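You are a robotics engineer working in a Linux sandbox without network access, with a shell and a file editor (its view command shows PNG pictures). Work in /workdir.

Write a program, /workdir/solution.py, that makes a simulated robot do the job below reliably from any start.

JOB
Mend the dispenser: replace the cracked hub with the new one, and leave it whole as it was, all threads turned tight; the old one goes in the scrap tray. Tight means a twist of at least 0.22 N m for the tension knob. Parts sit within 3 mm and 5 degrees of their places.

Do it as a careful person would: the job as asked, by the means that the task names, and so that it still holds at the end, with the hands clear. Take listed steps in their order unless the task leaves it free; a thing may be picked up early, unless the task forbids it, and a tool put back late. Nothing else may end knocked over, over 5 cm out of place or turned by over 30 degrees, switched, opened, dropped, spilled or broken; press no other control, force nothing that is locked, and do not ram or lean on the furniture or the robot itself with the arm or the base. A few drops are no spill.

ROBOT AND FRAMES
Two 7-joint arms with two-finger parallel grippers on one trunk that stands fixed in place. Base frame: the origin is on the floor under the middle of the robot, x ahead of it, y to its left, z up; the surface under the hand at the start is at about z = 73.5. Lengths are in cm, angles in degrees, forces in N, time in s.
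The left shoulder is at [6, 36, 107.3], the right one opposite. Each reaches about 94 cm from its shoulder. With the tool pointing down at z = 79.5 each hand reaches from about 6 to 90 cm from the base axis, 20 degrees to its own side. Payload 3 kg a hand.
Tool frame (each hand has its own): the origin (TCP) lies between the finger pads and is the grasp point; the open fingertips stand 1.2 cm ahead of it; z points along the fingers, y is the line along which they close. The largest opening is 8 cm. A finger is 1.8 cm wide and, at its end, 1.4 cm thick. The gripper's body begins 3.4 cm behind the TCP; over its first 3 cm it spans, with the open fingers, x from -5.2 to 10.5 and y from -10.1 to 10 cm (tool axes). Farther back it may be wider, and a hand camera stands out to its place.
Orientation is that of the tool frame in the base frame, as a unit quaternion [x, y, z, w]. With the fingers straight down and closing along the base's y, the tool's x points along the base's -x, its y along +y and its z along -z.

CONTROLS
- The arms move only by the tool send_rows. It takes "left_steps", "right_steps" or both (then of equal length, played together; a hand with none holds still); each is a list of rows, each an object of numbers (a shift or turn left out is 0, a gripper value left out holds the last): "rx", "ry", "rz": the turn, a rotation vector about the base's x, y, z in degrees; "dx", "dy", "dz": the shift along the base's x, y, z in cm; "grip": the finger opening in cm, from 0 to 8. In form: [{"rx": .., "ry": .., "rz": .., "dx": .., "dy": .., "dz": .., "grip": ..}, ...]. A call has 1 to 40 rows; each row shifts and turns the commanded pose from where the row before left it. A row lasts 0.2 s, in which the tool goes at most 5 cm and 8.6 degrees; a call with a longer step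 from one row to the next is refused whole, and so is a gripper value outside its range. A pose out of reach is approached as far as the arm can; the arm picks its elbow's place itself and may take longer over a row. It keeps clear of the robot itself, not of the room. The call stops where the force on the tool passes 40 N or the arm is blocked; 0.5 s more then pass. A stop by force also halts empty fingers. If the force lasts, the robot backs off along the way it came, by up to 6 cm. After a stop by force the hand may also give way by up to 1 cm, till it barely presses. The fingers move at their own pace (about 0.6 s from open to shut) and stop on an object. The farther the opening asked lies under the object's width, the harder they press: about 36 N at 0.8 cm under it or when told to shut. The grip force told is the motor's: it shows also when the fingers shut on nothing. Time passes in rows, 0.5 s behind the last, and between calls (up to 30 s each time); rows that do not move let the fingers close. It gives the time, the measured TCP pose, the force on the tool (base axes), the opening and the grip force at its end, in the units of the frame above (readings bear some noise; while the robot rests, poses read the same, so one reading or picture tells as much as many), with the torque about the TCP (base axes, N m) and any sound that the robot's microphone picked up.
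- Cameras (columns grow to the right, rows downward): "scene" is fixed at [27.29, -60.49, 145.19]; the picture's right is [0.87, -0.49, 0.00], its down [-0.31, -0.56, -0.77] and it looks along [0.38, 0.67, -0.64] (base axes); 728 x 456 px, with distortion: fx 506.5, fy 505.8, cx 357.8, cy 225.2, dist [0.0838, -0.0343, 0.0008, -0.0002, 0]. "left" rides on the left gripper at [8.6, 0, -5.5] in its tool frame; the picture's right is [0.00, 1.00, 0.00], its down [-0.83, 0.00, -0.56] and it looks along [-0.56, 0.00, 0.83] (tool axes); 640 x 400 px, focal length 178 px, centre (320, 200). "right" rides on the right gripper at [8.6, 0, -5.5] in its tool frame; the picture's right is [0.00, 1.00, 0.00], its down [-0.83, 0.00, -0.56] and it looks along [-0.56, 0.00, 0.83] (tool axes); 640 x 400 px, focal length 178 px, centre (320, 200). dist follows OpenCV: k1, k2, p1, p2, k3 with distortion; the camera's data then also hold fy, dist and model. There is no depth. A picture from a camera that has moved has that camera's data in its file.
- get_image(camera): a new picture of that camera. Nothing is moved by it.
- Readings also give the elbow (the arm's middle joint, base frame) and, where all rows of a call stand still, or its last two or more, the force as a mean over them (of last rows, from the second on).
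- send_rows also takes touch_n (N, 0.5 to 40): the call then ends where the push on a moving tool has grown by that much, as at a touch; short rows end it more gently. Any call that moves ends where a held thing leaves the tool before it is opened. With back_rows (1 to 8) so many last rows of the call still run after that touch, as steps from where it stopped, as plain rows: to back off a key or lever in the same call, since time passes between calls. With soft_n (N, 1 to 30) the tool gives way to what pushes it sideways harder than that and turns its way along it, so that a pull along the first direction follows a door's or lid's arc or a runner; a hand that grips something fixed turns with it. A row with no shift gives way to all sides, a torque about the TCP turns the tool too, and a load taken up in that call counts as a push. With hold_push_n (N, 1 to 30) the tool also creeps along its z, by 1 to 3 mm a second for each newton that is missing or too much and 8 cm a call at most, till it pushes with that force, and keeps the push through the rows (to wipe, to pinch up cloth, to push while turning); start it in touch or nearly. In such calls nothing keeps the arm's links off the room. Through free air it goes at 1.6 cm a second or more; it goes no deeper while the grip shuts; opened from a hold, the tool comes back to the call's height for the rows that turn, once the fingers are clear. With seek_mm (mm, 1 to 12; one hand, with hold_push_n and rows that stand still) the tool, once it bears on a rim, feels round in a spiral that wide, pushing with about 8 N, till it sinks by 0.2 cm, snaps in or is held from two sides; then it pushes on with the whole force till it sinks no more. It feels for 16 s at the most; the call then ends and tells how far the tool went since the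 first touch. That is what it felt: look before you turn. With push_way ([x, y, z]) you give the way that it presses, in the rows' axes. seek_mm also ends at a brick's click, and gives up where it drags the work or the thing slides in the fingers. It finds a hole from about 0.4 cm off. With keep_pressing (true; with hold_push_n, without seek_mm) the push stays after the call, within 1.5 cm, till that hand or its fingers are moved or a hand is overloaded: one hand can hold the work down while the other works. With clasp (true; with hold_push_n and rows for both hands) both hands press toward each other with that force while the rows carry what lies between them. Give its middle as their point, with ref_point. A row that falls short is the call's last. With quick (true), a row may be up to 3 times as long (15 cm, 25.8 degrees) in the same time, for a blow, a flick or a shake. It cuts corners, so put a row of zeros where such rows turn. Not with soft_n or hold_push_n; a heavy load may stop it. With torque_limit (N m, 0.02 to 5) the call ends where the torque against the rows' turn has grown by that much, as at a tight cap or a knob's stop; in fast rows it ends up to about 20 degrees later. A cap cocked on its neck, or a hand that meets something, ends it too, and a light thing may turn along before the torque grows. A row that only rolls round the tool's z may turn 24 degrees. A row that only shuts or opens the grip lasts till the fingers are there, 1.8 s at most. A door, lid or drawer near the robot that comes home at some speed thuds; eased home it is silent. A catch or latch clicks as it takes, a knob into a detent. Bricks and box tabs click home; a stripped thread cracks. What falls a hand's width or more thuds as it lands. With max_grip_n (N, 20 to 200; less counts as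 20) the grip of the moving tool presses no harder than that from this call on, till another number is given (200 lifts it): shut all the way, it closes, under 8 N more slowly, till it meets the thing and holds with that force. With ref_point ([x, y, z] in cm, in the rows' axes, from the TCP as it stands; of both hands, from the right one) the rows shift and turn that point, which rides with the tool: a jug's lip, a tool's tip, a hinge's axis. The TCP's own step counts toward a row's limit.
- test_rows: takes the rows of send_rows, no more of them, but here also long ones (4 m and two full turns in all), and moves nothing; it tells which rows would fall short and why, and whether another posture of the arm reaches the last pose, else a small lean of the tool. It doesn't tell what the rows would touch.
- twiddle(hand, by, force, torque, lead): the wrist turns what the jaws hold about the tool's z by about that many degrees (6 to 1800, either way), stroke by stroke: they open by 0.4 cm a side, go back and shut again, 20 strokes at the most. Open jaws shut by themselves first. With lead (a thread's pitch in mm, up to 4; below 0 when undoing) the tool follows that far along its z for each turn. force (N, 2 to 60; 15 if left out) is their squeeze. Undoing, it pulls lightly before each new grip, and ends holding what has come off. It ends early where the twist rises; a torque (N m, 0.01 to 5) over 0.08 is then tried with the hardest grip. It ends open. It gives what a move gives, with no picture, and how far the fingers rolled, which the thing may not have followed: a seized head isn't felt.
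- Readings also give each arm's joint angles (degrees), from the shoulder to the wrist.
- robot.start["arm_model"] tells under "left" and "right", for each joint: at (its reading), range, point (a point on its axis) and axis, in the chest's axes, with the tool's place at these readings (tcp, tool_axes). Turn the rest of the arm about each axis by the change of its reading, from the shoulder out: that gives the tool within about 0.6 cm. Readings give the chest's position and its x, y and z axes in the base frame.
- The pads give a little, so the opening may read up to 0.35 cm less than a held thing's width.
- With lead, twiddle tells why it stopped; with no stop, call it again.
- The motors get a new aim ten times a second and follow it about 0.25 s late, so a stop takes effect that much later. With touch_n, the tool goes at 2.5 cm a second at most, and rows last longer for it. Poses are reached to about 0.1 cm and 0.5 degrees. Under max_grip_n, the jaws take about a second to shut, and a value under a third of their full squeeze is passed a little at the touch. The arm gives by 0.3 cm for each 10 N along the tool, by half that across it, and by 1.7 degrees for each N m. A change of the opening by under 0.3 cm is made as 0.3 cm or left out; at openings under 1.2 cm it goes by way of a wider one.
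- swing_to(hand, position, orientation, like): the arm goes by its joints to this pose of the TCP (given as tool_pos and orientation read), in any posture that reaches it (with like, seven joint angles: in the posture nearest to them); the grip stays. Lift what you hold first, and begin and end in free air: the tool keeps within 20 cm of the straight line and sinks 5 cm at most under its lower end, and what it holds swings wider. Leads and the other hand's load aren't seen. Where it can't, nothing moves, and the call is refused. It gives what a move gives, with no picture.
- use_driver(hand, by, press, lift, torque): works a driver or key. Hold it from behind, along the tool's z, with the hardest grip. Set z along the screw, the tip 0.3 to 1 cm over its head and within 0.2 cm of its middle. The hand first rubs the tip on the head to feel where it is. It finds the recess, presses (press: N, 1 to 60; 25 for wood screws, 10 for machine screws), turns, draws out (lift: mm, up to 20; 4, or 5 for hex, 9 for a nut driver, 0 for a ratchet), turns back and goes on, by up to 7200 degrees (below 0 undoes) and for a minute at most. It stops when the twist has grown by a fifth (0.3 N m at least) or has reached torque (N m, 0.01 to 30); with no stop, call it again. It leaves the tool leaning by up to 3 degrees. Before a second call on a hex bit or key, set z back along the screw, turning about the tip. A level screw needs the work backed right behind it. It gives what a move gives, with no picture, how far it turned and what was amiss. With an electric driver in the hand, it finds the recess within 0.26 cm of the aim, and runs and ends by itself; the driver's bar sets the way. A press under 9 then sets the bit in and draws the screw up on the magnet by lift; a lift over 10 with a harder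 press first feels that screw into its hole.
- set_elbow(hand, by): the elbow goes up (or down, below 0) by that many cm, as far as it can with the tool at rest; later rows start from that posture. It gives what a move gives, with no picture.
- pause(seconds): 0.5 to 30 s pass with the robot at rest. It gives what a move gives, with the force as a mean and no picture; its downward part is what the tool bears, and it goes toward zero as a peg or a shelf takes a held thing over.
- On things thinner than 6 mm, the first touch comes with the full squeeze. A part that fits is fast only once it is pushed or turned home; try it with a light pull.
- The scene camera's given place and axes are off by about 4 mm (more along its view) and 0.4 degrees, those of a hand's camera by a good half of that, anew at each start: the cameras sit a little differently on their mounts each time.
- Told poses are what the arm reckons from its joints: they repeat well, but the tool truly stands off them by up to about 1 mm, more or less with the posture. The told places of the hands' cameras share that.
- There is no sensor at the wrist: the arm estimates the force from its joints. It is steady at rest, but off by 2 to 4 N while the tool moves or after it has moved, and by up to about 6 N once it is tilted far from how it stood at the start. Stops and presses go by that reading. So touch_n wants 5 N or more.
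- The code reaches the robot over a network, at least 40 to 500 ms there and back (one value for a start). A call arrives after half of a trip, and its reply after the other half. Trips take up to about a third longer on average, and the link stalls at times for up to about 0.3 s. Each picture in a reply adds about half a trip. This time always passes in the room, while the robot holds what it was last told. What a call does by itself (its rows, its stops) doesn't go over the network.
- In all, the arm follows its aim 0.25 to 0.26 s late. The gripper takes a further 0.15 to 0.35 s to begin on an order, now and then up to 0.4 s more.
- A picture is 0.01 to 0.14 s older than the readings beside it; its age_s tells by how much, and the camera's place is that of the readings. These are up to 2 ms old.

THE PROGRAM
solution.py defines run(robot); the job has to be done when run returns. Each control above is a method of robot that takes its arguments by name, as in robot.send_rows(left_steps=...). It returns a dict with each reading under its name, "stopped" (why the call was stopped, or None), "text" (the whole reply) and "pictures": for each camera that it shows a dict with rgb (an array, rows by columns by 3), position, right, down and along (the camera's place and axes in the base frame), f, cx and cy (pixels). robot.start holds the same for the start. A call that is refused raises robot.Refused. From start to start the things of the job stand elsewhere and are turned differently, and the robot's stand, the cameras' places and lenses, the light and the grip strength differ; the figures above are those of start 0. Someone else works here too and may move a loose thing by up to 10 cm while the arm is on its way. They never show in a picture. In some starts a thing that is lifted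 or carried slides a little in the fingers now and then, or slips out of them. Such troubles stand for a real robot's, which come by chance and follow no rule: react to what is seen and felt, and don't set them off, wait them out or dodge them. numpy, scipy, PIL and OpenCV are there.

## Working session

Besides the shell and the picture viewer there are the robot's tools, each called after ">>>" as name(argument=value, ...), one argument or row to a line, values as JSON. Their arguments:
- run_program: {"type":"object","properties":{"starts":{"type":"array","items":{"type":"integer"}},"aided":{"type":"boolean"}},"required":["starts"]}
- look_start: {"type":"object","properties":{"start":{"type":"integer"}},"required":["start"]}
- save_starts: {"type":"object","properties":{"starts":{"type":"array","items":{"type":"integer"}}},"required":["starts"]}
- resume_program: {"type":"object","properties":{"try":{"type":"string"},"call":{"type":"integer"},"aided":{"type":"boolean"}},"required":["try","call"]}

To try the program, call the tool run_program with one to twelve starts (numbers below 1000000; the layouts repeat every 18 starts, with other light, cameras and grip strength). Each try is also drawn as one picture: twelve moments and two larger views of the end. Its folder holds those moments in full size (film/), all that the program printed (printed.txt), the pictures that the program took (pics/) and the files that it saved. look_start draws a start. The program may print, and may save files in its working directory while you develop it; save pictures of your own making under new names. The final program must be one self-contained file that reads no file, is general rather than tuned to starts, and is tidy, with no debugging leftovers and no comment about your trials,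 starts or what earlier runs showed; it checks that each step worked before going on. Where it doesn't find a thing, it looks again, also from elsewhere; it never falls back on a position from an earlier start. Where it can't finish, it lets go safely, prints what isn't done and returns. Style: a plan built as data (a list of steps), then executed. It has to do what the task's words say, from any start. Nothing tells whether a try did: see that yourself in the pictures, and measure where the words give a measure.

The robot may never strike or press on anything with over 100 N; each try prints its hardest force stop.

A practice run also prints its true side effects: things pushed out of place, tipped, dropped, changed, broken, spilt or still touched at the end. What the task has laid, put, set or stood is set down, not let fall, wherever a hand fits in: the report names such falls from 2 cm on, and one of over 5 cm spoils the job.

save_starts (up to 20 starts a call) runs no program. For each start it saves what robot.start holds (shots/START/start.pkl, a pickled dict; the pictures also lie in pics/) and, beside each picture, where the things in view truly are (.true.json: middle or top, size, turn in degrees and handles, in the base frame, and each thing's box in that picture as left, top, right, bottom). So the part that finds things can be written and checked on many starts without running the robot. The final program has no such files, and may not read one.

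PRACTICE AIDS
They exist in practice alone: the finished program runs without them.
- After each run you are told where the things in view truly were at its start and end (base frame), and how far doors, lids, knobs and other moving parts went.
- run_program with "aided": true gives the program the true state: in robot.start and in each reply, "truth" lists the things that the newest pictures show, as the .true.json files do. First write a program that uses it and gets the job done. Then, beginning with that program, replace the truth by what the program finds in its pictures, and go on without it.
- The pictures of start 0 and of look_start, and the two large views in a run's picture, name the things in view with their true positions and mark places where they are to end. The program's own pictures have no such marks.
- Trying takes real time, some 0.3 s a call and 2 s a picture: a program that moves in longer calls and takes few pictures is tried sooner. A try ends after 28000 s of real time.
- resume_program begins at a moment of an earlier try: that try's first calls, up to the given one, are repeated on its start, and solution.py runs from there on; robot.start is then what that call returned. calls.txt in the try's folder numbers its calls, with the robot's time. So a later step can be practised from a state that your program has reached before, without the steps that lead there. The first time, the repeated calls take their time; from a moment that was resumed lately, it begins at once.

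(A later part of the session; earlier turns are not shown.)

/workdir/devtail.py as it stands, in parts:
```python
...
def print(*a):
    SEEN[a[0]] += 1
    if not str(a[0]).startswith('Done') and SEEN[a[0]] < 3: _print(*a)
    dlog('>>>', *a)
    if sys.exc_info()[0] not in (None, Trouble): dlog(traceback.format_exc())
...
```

>>> run_program(
  starts=[100,101,102,103,104,105,106,107,108,109,110,111],
)

```text
start 100: the program ran to its end; ended at 680 s after 219 calls; force stops 0; side effects: none; picture: runs/027_start100/film.png
truly, at the start (base frame, cm): dispenser foot middle [60.4, 8.1, 83.3], turned -114.0 degrees; hub middle [68.7, -7.6, 75.0], turned 84.0 degrees; green film roll middle [60.4, 8.1, 80.0], turned -114.0 degrees; black roll plug middle [60.4, 8.1, 83.3], turned -114.0 degrees; dispenser grip middle [60.4, 8.1, 88.5], turned -114.0 degrees; tension knob middle [60.3, 8.1, 93.6], turned -114.0 degrees; cracked hub middle [60.4, 8.1, 76.7], turned -114.0 degrees; scrap top [56.0, -26.0, 73.9], turned -90.0 degrees; scrap tray middle [56.0, -26.0, 75.2], turned -90.0 degrees; leaflet middle [89.1, 0.8, 86.8], turned -94.0 degrees
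truly, at the end (base frame, cm): dispenser foot middle [60.3, 8.1, 83.3], turned -114.0 degrees; hub middle [60.3, 8.1, 76.7], turned 128.0 degrees; green film roll middle [60.2, 8.0, 80.0], turned -94.0 degrees; black roll plug middle [60.3, 8.1, 83.3], turned -58.0 degrees; dispenser grip middle [60.3, 8.1, 88.5], turned -31.0 degrees; tension knob middle [60.3, 8.1, 93.6], turned -64.0 degrees; cracked hub middle [56.4, -26.2, 75.4], turned -144.0 degrees; scrap top [56.0, -26.0, 73.9], turned -90.0 degrees
Done: find the things on the table.
Done: check the cameras.
Done: undo the knob and put it aside.
Done: lift off the grip.
Done: lift off the roll with its plug.
Done: put the cracked hub in the scrap tray.
Done: fit the new hub.
Done: fit the roll.
Done: fit the plug.
Done: fit the grip.
Done: screw the knob on tight.
Done: lift the empty hands clear.
Done: put down what is still held.
Done: take the hands away.

start 101: the program ran to its end; ended at 939 s after 306 calls; force stops 0; side effects: none; picture: runs/027_start101/film.png
truly, at the start (base frame, cm): dispenser foot middle [69.2, 10.0, 83.3], turned -72.0 degrees; hub middle [79.7, -6.5, 75.0], turned -38.0 degrees; green film roll middle [69.2, 10.0, 80.0], turned -72.0 degrees; black roll plug middle [69.2, 10.0, 83.3], turned -72.0 degrees; dispenser grip middle [69.2, 10.0, 88.5], turned -72.0 degrees; tension knob middle [69.2, 10.0, 93.6], turned -72.0 degrees; cracked hub middle [69.2, 10.0, 76.7], turned -72.0 degrees; scrap top [66.0, -16.0, 73.9], turned -90.0 degrees; scrap tray middle [66.0, -16.0, 75.2], turned -90.0 degrees
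truly, at the end (base frame, cm): dispenser foot middle [69.1, 10.0, 83.3], turned -77.0 degrees; hub middle [69.1, 10.1, 76.7], turned 83.0 degrees; green film roll middle [69.2, 10.0, 80.0], turned -102.0 degrees; black roll plug middle [69.1, 10.0, 83.3], turned -63.0 degrees; dispenser grip middle [69.1, 10.1, 88.5], turned 30.0 degrees; tension knob middle [69.1, 10.0, 93.6], turned -20.0 degrees; cracked hub middle [66.0, -15.9, 75.4], turned -72.0 degrees; scrap top [66.0, -16.0, 73.9], turned -90.0 degrees
Done: find the things on the table.
Done: check the cameras.
Done: undo the knob and put it aside.
Done: lift off the grip.
Done: lift off the roll with its plug.
Done: put the cracked hub in the scrap tray.
While trying to fit the new hub: the new hub has slipped out of the jaws.
Done: fit the new hub.
Done: fit the roll.
Done: fit the plug.
While trying to fit the grip: the grip has slipped out of the jaws.
Done: fit the grip.
While trying to screw the knob on tight: the left arm does not find the knob where it was.
Done: screw the knob on tight.
Done: lift the empty hands clear.
Done: put down what is still held.
Done: take the hands away.

start 102: the program ran to its end; ended at 765 s after 259 calls; force stops 0; side effects: none; picture: runs/027_start102/film.png
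truly, at the start (base frame, cm): dispenser foot middle [64.2, 8.3, 83.3], turned -99.0 degrees; hub middle [85.5, 19.0, 75.0], turned 138.0 degrees; green film roll middle [64.2, 8.3, 80.0], turned -99.0 degrees; black roll plug middle [64.2, 8.3, 83.3], turned -99.0 degrees; dispenser grip middle [64.2, 8.3, 88.5], turned -99.0 degrees; tension knob middle [64.2, 8.3, 93.6], turned -99.0 degrees; cracked hub middle [64.2, 8.3, 76.7], turned -99.0 degrees; scrap top [66.0, -16.0, 73.9], turned -90.0 degrees; scrap tray middle [66.0, -16.0, 75.2], turned -90.0 degrees
truly, at the end (base frame, cm): dispenser foot middle [64.2, 8.3, 83.3], turned -101.0 degrees; hub middle [64.2, 8.3, 76.7], turned 61.0 degrees; green film roll middle [64.1, 8.3, 80.0], turned -140.0 degrees; black roll plug middle [64.2, 8.3, 83.3], turned -93.0 degrees; dispenser grip middle [64.2, 8.3, 88.5], turned -3.0 degrees; tension knob middle [64.2, 8.3, 93.6], turned -33.0 degrees; cracked hub middle [65.9, -16.3, 75.4], turned -104.0 degrees; scrap top [66.0, -16.0, 73.9], turned -90.0 degrees
Done: find the things on the table.
Done: check the cameras.
While trying to undo the knob and put it aside: the knob has slipped out of the jaws.
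Done: undo the knob and put it aside.
Done: lift off the grip.
Done: lift off the roll with its plug.
Done: put the cracked hub in the scrap tray.
Done: fit the new hub.
Done: fit the roll.
Done: fit the plug.
Done: fit the grip.
Done: screw the knob on tight.
Done: lift the empty hands clear.
Done: put down what is still held.
Done: take the hands away.

start 103: the program ran to its end; ended at 788 s after 240 calls; force stops 0; side effects: none; picture: runs/027_start103/film.png
truly, at the start (base frame, cm): dispenser foot middle [67.2, -1.6, 83.3], turned -73.0 degrees; hub middle [87.1, -10.4, 75.0], turned -88.0 degrees; green film roll middle [67.2, -1.6, 80.0], turned -73.0 degrees; black roll plug middle [67.2, -1.6, 83.3], turned -73.0 degrees; dispenser grip middle [67.2, -1.6, 88.5], turned -73.0 degrees; tension knob middle [67.2, -1.6, 93.6], turned -73.0 degrees; cracked hub middle [67.2, -1.6, 76.7], turned -73.0 degrees; scrap top [71.0, -26.0, 73.9], turned -90.0 degrees; scrap tray middle [71.0, -26.0, 75.2], turned -90.0 degrees
truly, at the end (base frame, cm): dispenser foot middle [67.2, -1.6, 83.3], turned -73.0 degrees; hub middle [67.2, -1.6, 76.7], turned -57.0 degrees; green film roll middle [67.2, -1.7, 80.0], turned -98.0 degrees; black roll plug middle [67.2, -1.6, 83.3], turned -58.0 degrees; dispenser grip middle [67.2, -1.6, 88.5], turned 159.0 degrees; tension knob middle [67.2, -1.6, 93.6], turned 179.0 degrees; cracked hub middle [70.8, -25.8, 75.4], turned -71.0 degrees; scrap top [71.0, -26.0, 73.9], turned -90.0 degrees
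Done: find the things on the table.
Done: check the cameras.
Done: undo the knob and put it aside.
Done: lift off the grip.
Done: lift off the roll with its plug.
Done: put the cracked hub in the scrap tray.
Done: fit the new hub.
Done: fit the roll.
Done: fit the plug.
Done: fit the grip.
Done: screw the knob on tight.
Done: lift the empty hands clear.
Done: put down what is still held.
Done: take the hands away.

start 104: the program ran to its end; ended at 680 s after 220 calls; force stops 0; side effects: none; picture: runs/027_start104/film.png
truly, at the start (base frame, cm): dispenser foot middle [72.4, 30.4, 83.3], turned -51.0 degrees; hub middle [69.0, 12.0, 75.0], turned 29.0 degrees; green film roll middle [72.4, 30.4, 80.0], turned -51.0 degrees; black roll plug middle [72.4, 30.4, 83.3], turned -51.0 degrees; dispenser grip middle [72.4, 30.4, 88.5], turned -51.0 degrees; tension knob middle [72.4, 30.4, 93.6], turned -51.0 degrees; cracked hub middle [72.4, 30.4, 76.7], turned -51.0 degrees; scrap top [71.0, -6.0, 73.9], turned -90.0 degrees; scrap tray middle [71.0, -6.0, 75.2], turned -90.0 degrees
truly, at the end (base frame, cm): dispenser foot middle [72.4, 30.4, 83.3], turned -51.0 degrees; hub middle [72.4, 30.4, 76.7], turned -1.0 degrees; green film roll middle [72.4, 30.3, 80.0], turned 60.0 degrees; black roll plug middle [72.4, 30.3, 83.3], turned 94.0 degrees; dispenser grip middle [72.3, 30.4, 88.5], turned 28.0 degrees; tension knob middle [72.4, 30.4, 93.6], turned -178.0 degrees; cracked hub middle [71.1, -6.1, 75.4], turned -52.0 degrees; scrap top [71.0, -6.0, 73.9], turned -90.0 degrees
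Done: find the things on the table.
Done: check the cameras.
Done: undo the knob and put it aside.
Done: lift off the grip.
Done: lift off the roll with its plug.
Done: put the cracked hub in the scrap tray.
Done: fit the new hub.
Done: fit the roll.
Done: fit the plug.
Done: fit the grip.
Done: screw the knob on tight.
Done: lift the empty hands clear.
Done: put down what is still held.
Done: take the hands away.

start 105: the program ran to its end; ended at 668 s after 220 calls; force stops 0; side effects: none; picture: runs/027_start105/film.png
truly, at the start (base frame, cm): dispenser foot middle [70.4, 19.1, 83.3], turned -84.0 degrees; hub middle [74.3, 6.0, 75.0], turned 96.0 degrees; green film roll middle [70.4, 19.1, 80.0], turned -84.0 degrees; black roll plug middle [70.4, 19.1, 83.3], turned -84.0 degrees; dispenser grip middle [70.4, 19.1, 88.5], turned -84.0 degrees; tension knob middle [70.4, 19.1, 93.6], turned -84.0 degrees; cracked hub middle [70.4, 19.1, 76.7], turned -84.0 degrees; scrap top [71.0, -16.0, 73.9], turned -90.0 degrees; scrap tray middle [71.0, -16.0, 75.2], turned -90.0 degrees
truly, at the end (base frame, cm): dispenser foot middle [70.5, 19.1, 83.3], turned -88.0 degrees; hub middle [70.5, 19.1, 76.7], turned 138.0 degrees; green film roll middle [70.5, 19.0, 80.0], turned -83.0 degrees; black roll plug middle [70.5, 19.1, 83.3], turned -47.0 degrees; dispenser grip middle [70.4, 19.1, 88.5], turned 15.0 degrees; tension knob middle [70.5, 19.1, 93.6], turned -32.0 degrees; cracked hub middle [71.1, -15.4, 75.4], turned -86.0 degrees; scrap top [71.0, -16.0, 73.9], turned -90.0 degrees
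Done: find the things on the table.
Done: check the cameras.
Done: undo the knob and put it aside.
Done: lift off the grip.
Done: lift off the roll with its plug.
Done: put the cracked hub in the scrap tray.
Done: fit the new hub.
Done: fit the roll.
Done: fit the plug.
Done: fit the grip.
Done: screw the knob on tight.
Done: lift the empty hands clear.
Done: put down what is still held.
Done: take the hands away.

start 106: the program ran to its end; ended at 757 s after 240 calls; force stops 0; side effects: none; picture: runs/027_start106/film.png
truly, at the start (base frame, cm): dispenser foot middle [66.6, 25.8, 83.3], turned -71.0 degrees; hub middle [73.1, 5.8, 75.0], turned -6.0 degrees; green film roll middle [66.6, 25.8, 80.0], turned -71.0 degrees; black roll plug middle [66.6, 25.8, 83.3], turned -71.0 degrees; dispenser grip middle [66.6, 25.8, 88.5], turned -71.0 degrees; tension knob middle [66.6, 25.8, 93.6], turned -71.0 degrees; cracked hub middle [66.6, 25.8, 76.7], turned -71.0 degrees; scrap top [61.0, -6.0, 73.9], turned -90.0 degrees; scrap tray middle [61.0, -6.0, 75.2], turned -90.0 degrees
truly, at the end (base frame, cm): dispenser foot middle [66.5, 25.8, 83.3], turned -73.0 degrees; hub middle [66.5, 25.8, 76.7], turned -11.0 degrees; green film roll middle [66.6, 25.9, 80.0], turned -21.0 degrees; black roll plug middle [66.5, 25.8, 83.3], turned 20.0 degrees; dispenser grip middle [66.5, 25.7, 88.5], turned 24.0 degrees; tension knob middle [66.5, 25.8, 93.6], turned -21.0 degrees; cracked hub middle [60.0, -6.0, 75.4], turned -68.0 degrees; scrap top [61.0, -6.0, 73.9], turned -90.0 degrees
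Done: find the things on the table.
Done: check the cameras.
Done: undo the knob and put it aside.
Done: lift off the grip.
Done: lift off the roll with its plug.
Done: put the cracked hub in the scrap tray.
Done: fit the new hub.
Done: fit the roll.
Done: fit the plug.
Done: fit the grip.
Done: screw the knob on tight.
Done: lift the empty hands clear.
Done: put down what is still held.
Done: take the hands away.

start 107: the program ran to its end; ended at 763 s after 264 calls; force stops 0; side effects: none; picture: runs/027_start107/film.png
truly, at the start (base frame, cm): dispenser foot middle [58.5, 6.0, 83.3], turned -84.0 degrees; hub middle [71.4, 2.4, 75.0], turned 49.0 degrees; green film roll middle [58.5, 6.0, 80.0], turned -84.0 degrees; black roll plug middle [58.5, 6.0, 83.3], turned -84.0 degrees; dispenser grip middle [58.5, 6.0, 88.5], turned -84.0 degrees; tension knob middle [58.5, 6.0, 93.6], turned -84.0 degrees; cracked hub middle [58.5, 6.0, 76.7], turned -84.0 degrees; scrap top [65.3, -16.6, 73.9], turned 21.0 degrees; scrap tray middle [65.3, -16.6, 75.2], turned 21.0 degrees
truly, at the end (base frame, cm): dispenser foot middle [58.5, 6.0, 83.3], turned -87.0 degrees; hub middle [58.5, 6.1, 76.7], turned 32.0 degrees; green film roll middle [58.6, 6.1, 80.0], turned -123.0 degrees; black roll plug middle [58.5, 6.0, 83.3], turned -86.0 degrees; dispenser grip middle [58.5, 6.0, 88.5], turned 1.0 degrees; tension knob middle [58.5, 6.0, 93.6], turned -42.0 degrees; cracked hub middle [65.7, -16.7, 75.4], turned -85.0 degrees; scrap top [65.3, -16.6, 73.9], turned 21.0 degrees
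Done: find the things on the table.
Done: check the cameras.
Done: undo the knob and put it aside.
While trying to lift off the grip: the grip has slipped out of the jaws.
Done: lift off the grip.
While trying to lift off the roll with its plug: the roll has slid in the jaws.
Done: lift off the roll with its plug.
Done: put the cracked hub in the scrap tray.
Done: fit the new hub.
Done: fit the roll.
Done: fit the plug.
Done: fit the grip.
While trying to screw the knob on tight: the knob has slipped out of the jaws.
Done: screw the knob on tight.
Done: lift the empty hands clear.
Done: put down what is still held.
Done: take the hands away.

start 108: the program ran to its end; ended at 716 s after 219 calls; force stops 0; side effects: none; picture: runs/027_start108/film.png
truly, at the start (base frame, cm): dispenser foot middle [68.9, 11.0, 83.3], turned -103.0 degrees; hub middle [59.4, -11.6, 75.0], turned 144.0 degrees; green film roll middle [68.9, 11.0, 80.0], turned -103.0 degrees; black roll plug middle [68.9, 11.0, 83.3], turned -103.0 degrees; dispenser grip middle [68.9, 11.0, 88.5], turned -103.0 degrees; tension knob middle [68.9, 11.0, 93.6], turned -103.0 degrees; cracked hub middle [68.9, 11.0, 76.7], turned -103.0 degrees; scrap top [61.0, -26.0, 73.9], turned -90.0 degrees; scrap tray middle [61.0, -26.0, 75.2], turned -90.0 degrees
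truly, at the end (base frame, cm): dispenser foot middle [68.9, 11.0, 83.3], turned -104.0 degrees; hub middle [68.9, 10.9, 76.7], turned 173.0 degrees; green film roll middle [68.9, 10.9, 80.0], turned -98.0 degrees; black roll plug middle [68.9, 10.9, 83.3], turned -56.0 degrees; dispenser grip middle [68.9, 10.9, 88.5], turned -6.0 degrees; tension knob middle [68.9, 11.0, 93.6], turned -42.0 degrees; cracked hub middle [60.9, -26.2, 75.4], turned -177.0 degrees; scrap top [61.0, -26.0, 73.9], turned -90.0 degrees
Done: find the things on the table.
Done: check the cameras.
Done: undo the knob and put it aside.
Done: lift off the grip.
Done: lift off the roll with its plug.
Done: put the cracked hub in the scrap tray.
Done: fit the new hub.
Done: fit the roll.
Done: fit the plug.
Done: fit the grip.
Done: screw the knob on tight.
Done: lift the empty hands clear.
Done: put down what is still held.
Done: take the hands away.

start 109: the program ran to its end; ended at 845 s after 256 calls; force stops 0; side effects: none; picture: runs/027_start109/film.png
truly, at the start (base frame, cm): dispenser foot middle [67.1, 19.6, 83.3], turned -117.0 degrees; hub middle [74.8, 3.6, 75.0], turned -174.0 degrees; green film roll middle [67.1, 19.6, 80.0], turned -117.0 degrees; black roll plug middle [67.1, 19.6, 83.3], turned -117.0 degrees; dispenser grip middle [67.1, 19.6, 88.5], turned -117.0 degrees; tension knob middle [67.1, 19.6, 93.6], turned -117.0 degrees; cracked hub middle [67.1, 19.6, 76.7], turned -117.0 degrees; scrap top [74.8, -11.3, 73.9], turned 5.0 degrees; scrap tray middle [74.8, -11.3, 75.2], turned 5.0 degrees
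truly, at the end (base frame, cm): dispenser foot middle [67.2, 19.7, 83.3], turned -117.0 degrees; hub middle [67.2, 19.6, 76.7], turned -173.0 degrees; green film roll middle [67.2, 19.6, 80.0], turned -105.0 degrees; black roll plug middle [67.2, 19.6, 83.3], turned -64.0 degrees; dispenser grip middle [67.1, 19.6, 88.5], turned -69.0 degrees; tension knob middle [67.2, 19.7, 93.6], turned -55.0 degrees; cracked hub middle [75.1, -11.6, 75.4], turned -158.0 degrees; scrap top [74.8, -11.3, 73.9], turned 5.0 degrees
Done: find the things on the table.
Done: check the cameras.
Done: undo the knob and put it aside.
Done: lift off the grip.
Done: lift off the roll with its plug.
Done: put the cracked hub in the scrap tray.
Done: fit the new hub.
Done: fit the roll.
Done: fit the plug.
Done: fit the grip.
While trying to screw the knob on tight: the left arm does not find the knob where it was.
Done: screw the knob on tight.
Done: lift the empty hands clear.
Done: put down what is still held.
Done: take the hands away.

start 110: the program ran to its end; ended at 839 s after 254 calls; force stops 0; side effects: none; picture: runs/027_start110/film.png
truly, at the start (base frame, cm): dispenser foot middle [63.7, 6.6, 83.3], turned -17.0 degrees; hub middle [78.3, -8.4, 75.0], turned 43.0 degrees; green film roll middle [63.7, 6.6, 80.0], turned -17.0 degrees; black roll plug middle [63.7, 6.6, 83.3], turned -17.0 degrees; dispenser grip middle [63.7, 6.6, 88.5], turned -17.0 degrees; tension knob middle [63.7, 6.6, 93.6], turned -17.0 degrees; cracked hub middle [63.7, 6.6, 76.7], turned -17.0 degrees; scrap top [61.0, -21.0, 73.9], turned -90.0 degrees; scrap tray middle [61.0, -21.0, 75.2], turned -90.0 degrees; leaflet middle [88.7, 22.7, 86.8], turned -96.0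 degrees
truly, at the end (base frame, cm): dispenser foot middle [63.6, 6.5, 83.3], turned -15.0 degrees; hub middle [63.6, 6.6, 76.7], turned 47.0 degrees; green film roll middle [63.7, 6.6, 80.0], turned -55.0 degrees; black roll plug middle [63.6, 6.5, 83.3], turned -14.0 degrees; dispenser grip middle [63.6, 6.5, 88.5], turned 97.0 degrees; tension knob middle [63.6, 6.5, 93.6], turned 50.0 degrees; cracked hub middle [60.9, -20.8, 75.4], turned -17.0 degrees; scrap top [61.0, -21.0, 73.9], turned -90.0 degrees
Done: find the things on the table.
The new hub has been moved.
While trying to check the cameras: things were moved while the cameras were being checked.
Done: check the cameras.
Done: undo the knob and put it aside.
Done: lift off the grip.
Done: lift off the roll with its plug.
Done: put the cracked hub in the scrap tray.
Done: fit the new hub.
Done: fit the roll.
Done: fit the plug.
Done: fit the grip.
Done: screw the knob on tight.
Done: lift the empty hands clear.
Done: put down what is still held.
Done: take the hands away.

start 111: the program ran to its end; ended at 708 s after 221 calls; force stops 0; side effects: none; picture: runs/027_start111/film.png
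truly, at the start (base frame, cm): dispenser foot middle [73.9, 25.3, 83.3], turned -88.0 degrees; hub middle [61.1, 11.5, 75.0], turned 118.0 degrees; green film roll middle [73.9, 25.3, 80.0], turned -88.0 degrees; black roll plug middle [73.9, 25.3, 83.3], turned -88.0 degrees; dispenser grip middle [73.9, 25.3, 88.5], turned -88.0 degrees; tension knob middle [73.9, 25.3, 93.6], turned -88.0 degrees; cracked hub middle [73.9, 25.3, 76.7], turned -88.0 degrees; scrap top [71.0, -16.0, 73.9], turned -90.0 degrees; scrap tray middle [71.0, -16.0, 75.2], turned -90.0 degrees
truly, at the end (base frame, cm): dispenser foot middle [73.9, 25.2, 83.3], turned -93.0 degrees; hub middle [74.0, 25.3, 76.7], turned 114.0 degrees; green film roll middle [74.0, 25.3, 80.0], turned -73.0 degrees; black roll plug middle [74.0, 25.2, 83.3], turned -31.0 degrees; dispenser grip middle [73.9, 25.2, 88.5], turned 5.0 degrees; tension knob middle [73.9, 25.2, 93.6], turned -33.0 degrees; cracked hub middle [70.9, -16.1, 75.4], turned -123.0 degrees; scrap top [71.0, -16.0, 73.9], turned -90.0 degrees
Done: find the things on the table.
Done: check the cameras.
Done: undo the knob and put it aside.
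Done: lift off the grip.
Done: lift off the roll with its plug.
Done: put the cracked hub in the scrap tray.
Done: fit the new hub.
Done: fit the roll.
Done: fit the plug.
Done: fit the grip.
Done: screw the knob on tight.
Done: lift the empty hands clear.
Done: put down what is still held.
Done: take the hands away.
```

View /workdir/runs/027_start101/film.png

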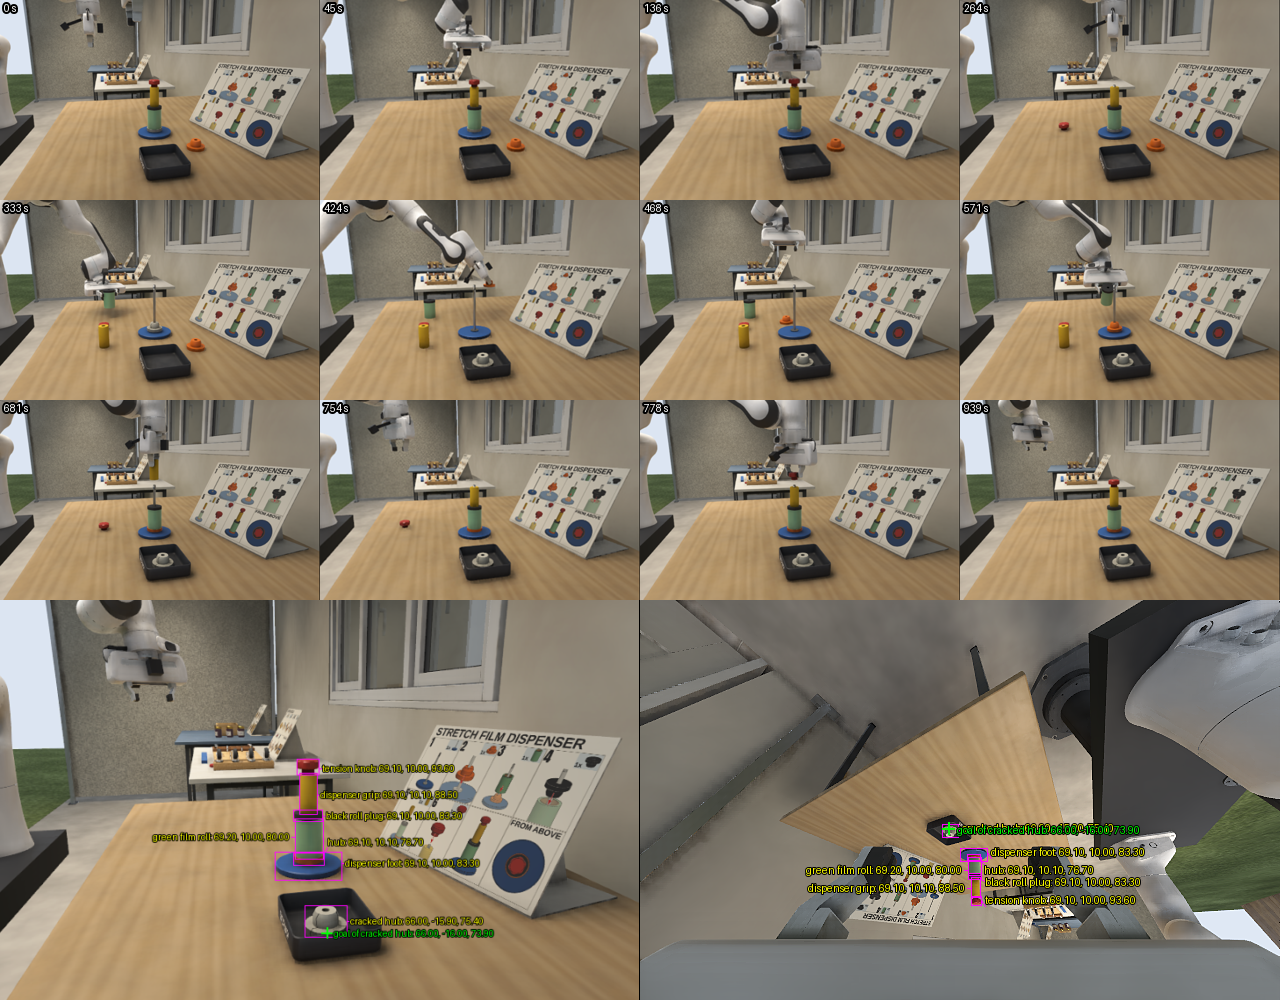

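View /workdir/runs/027_start107/film.png

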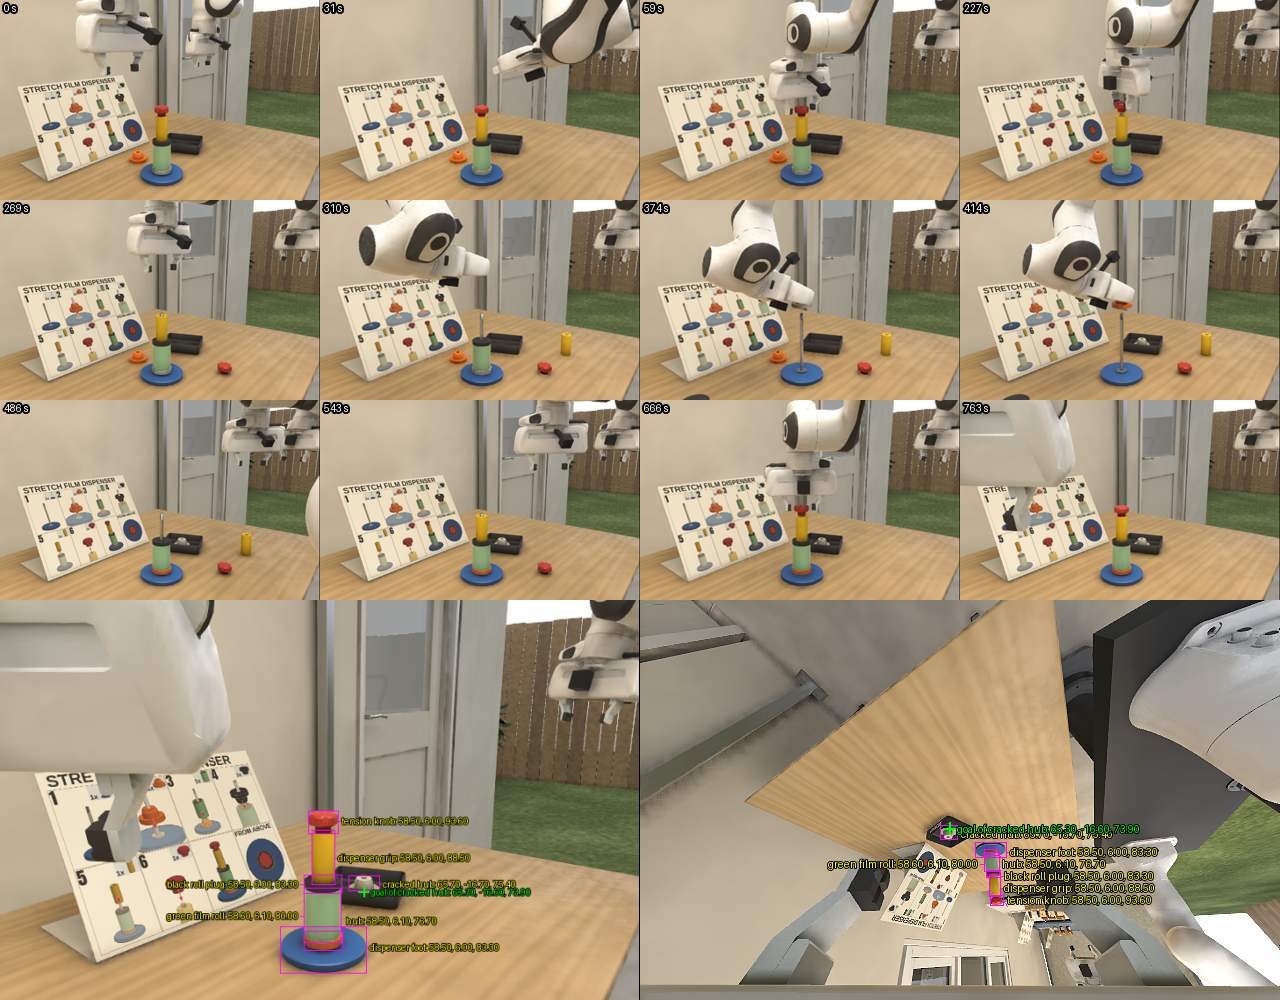

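```bash
cd /workdir; ls runs/027_start101/film; ls runs/027_start101/pics | tail -8; python3 -c "
from PIL import Image
import glob
for f in sorted(glob.glob('runs/027_start101/film/*'))[-3:]+['runs/027_start101/film.png']: print(f, Image.open(f).size)"
```

```text
00_0s.png
01_45s.png
02_136s.png
03_264s.png
04_333s.png
05_424s.png
06_468s.png
07_571s.png
08_681s.png
09_754s.png
10_778s.png
11_939s.png
312_left.json
312_left.png
313_scene.json
313_scene.png
315_left.json
315_left.png
329_left.json
329_left.png
runs/027_start101/film/09_754s.png (640, 400)
runs/027_start101/film/10_778s.png (640, 400)
runs/027_start101/film/11_939s.png (640, 400)
runs/027_start101/film.png (1280, 1000)
```

```bash
cd /workdir; cat > ends.py <<'E'
import sys,glob
from PIL import Image, ImageDraw
ds=sorted(glob.glob(f'runs/{sys.argv[1]}_*'))
W,H=480,300
M=Image.new('RGB',(W*3,H*((len(ds)+2)//3)))
for k,d in enumerate(ds):
    im=Image.open(sorted(glob.glob(d+'/film/*'))[-1]).resize((W,H)); ImageDraw.Draw(im).text((4,4),d[5:],fill='red')
    M.paste(im,(k%3*W,k//3*H))
M.save('v/ends_'+sys.argv[1]+'.png')
E
python3 ends.py 027; cp solution.py sol_027.py
```

```text
(no output)
```

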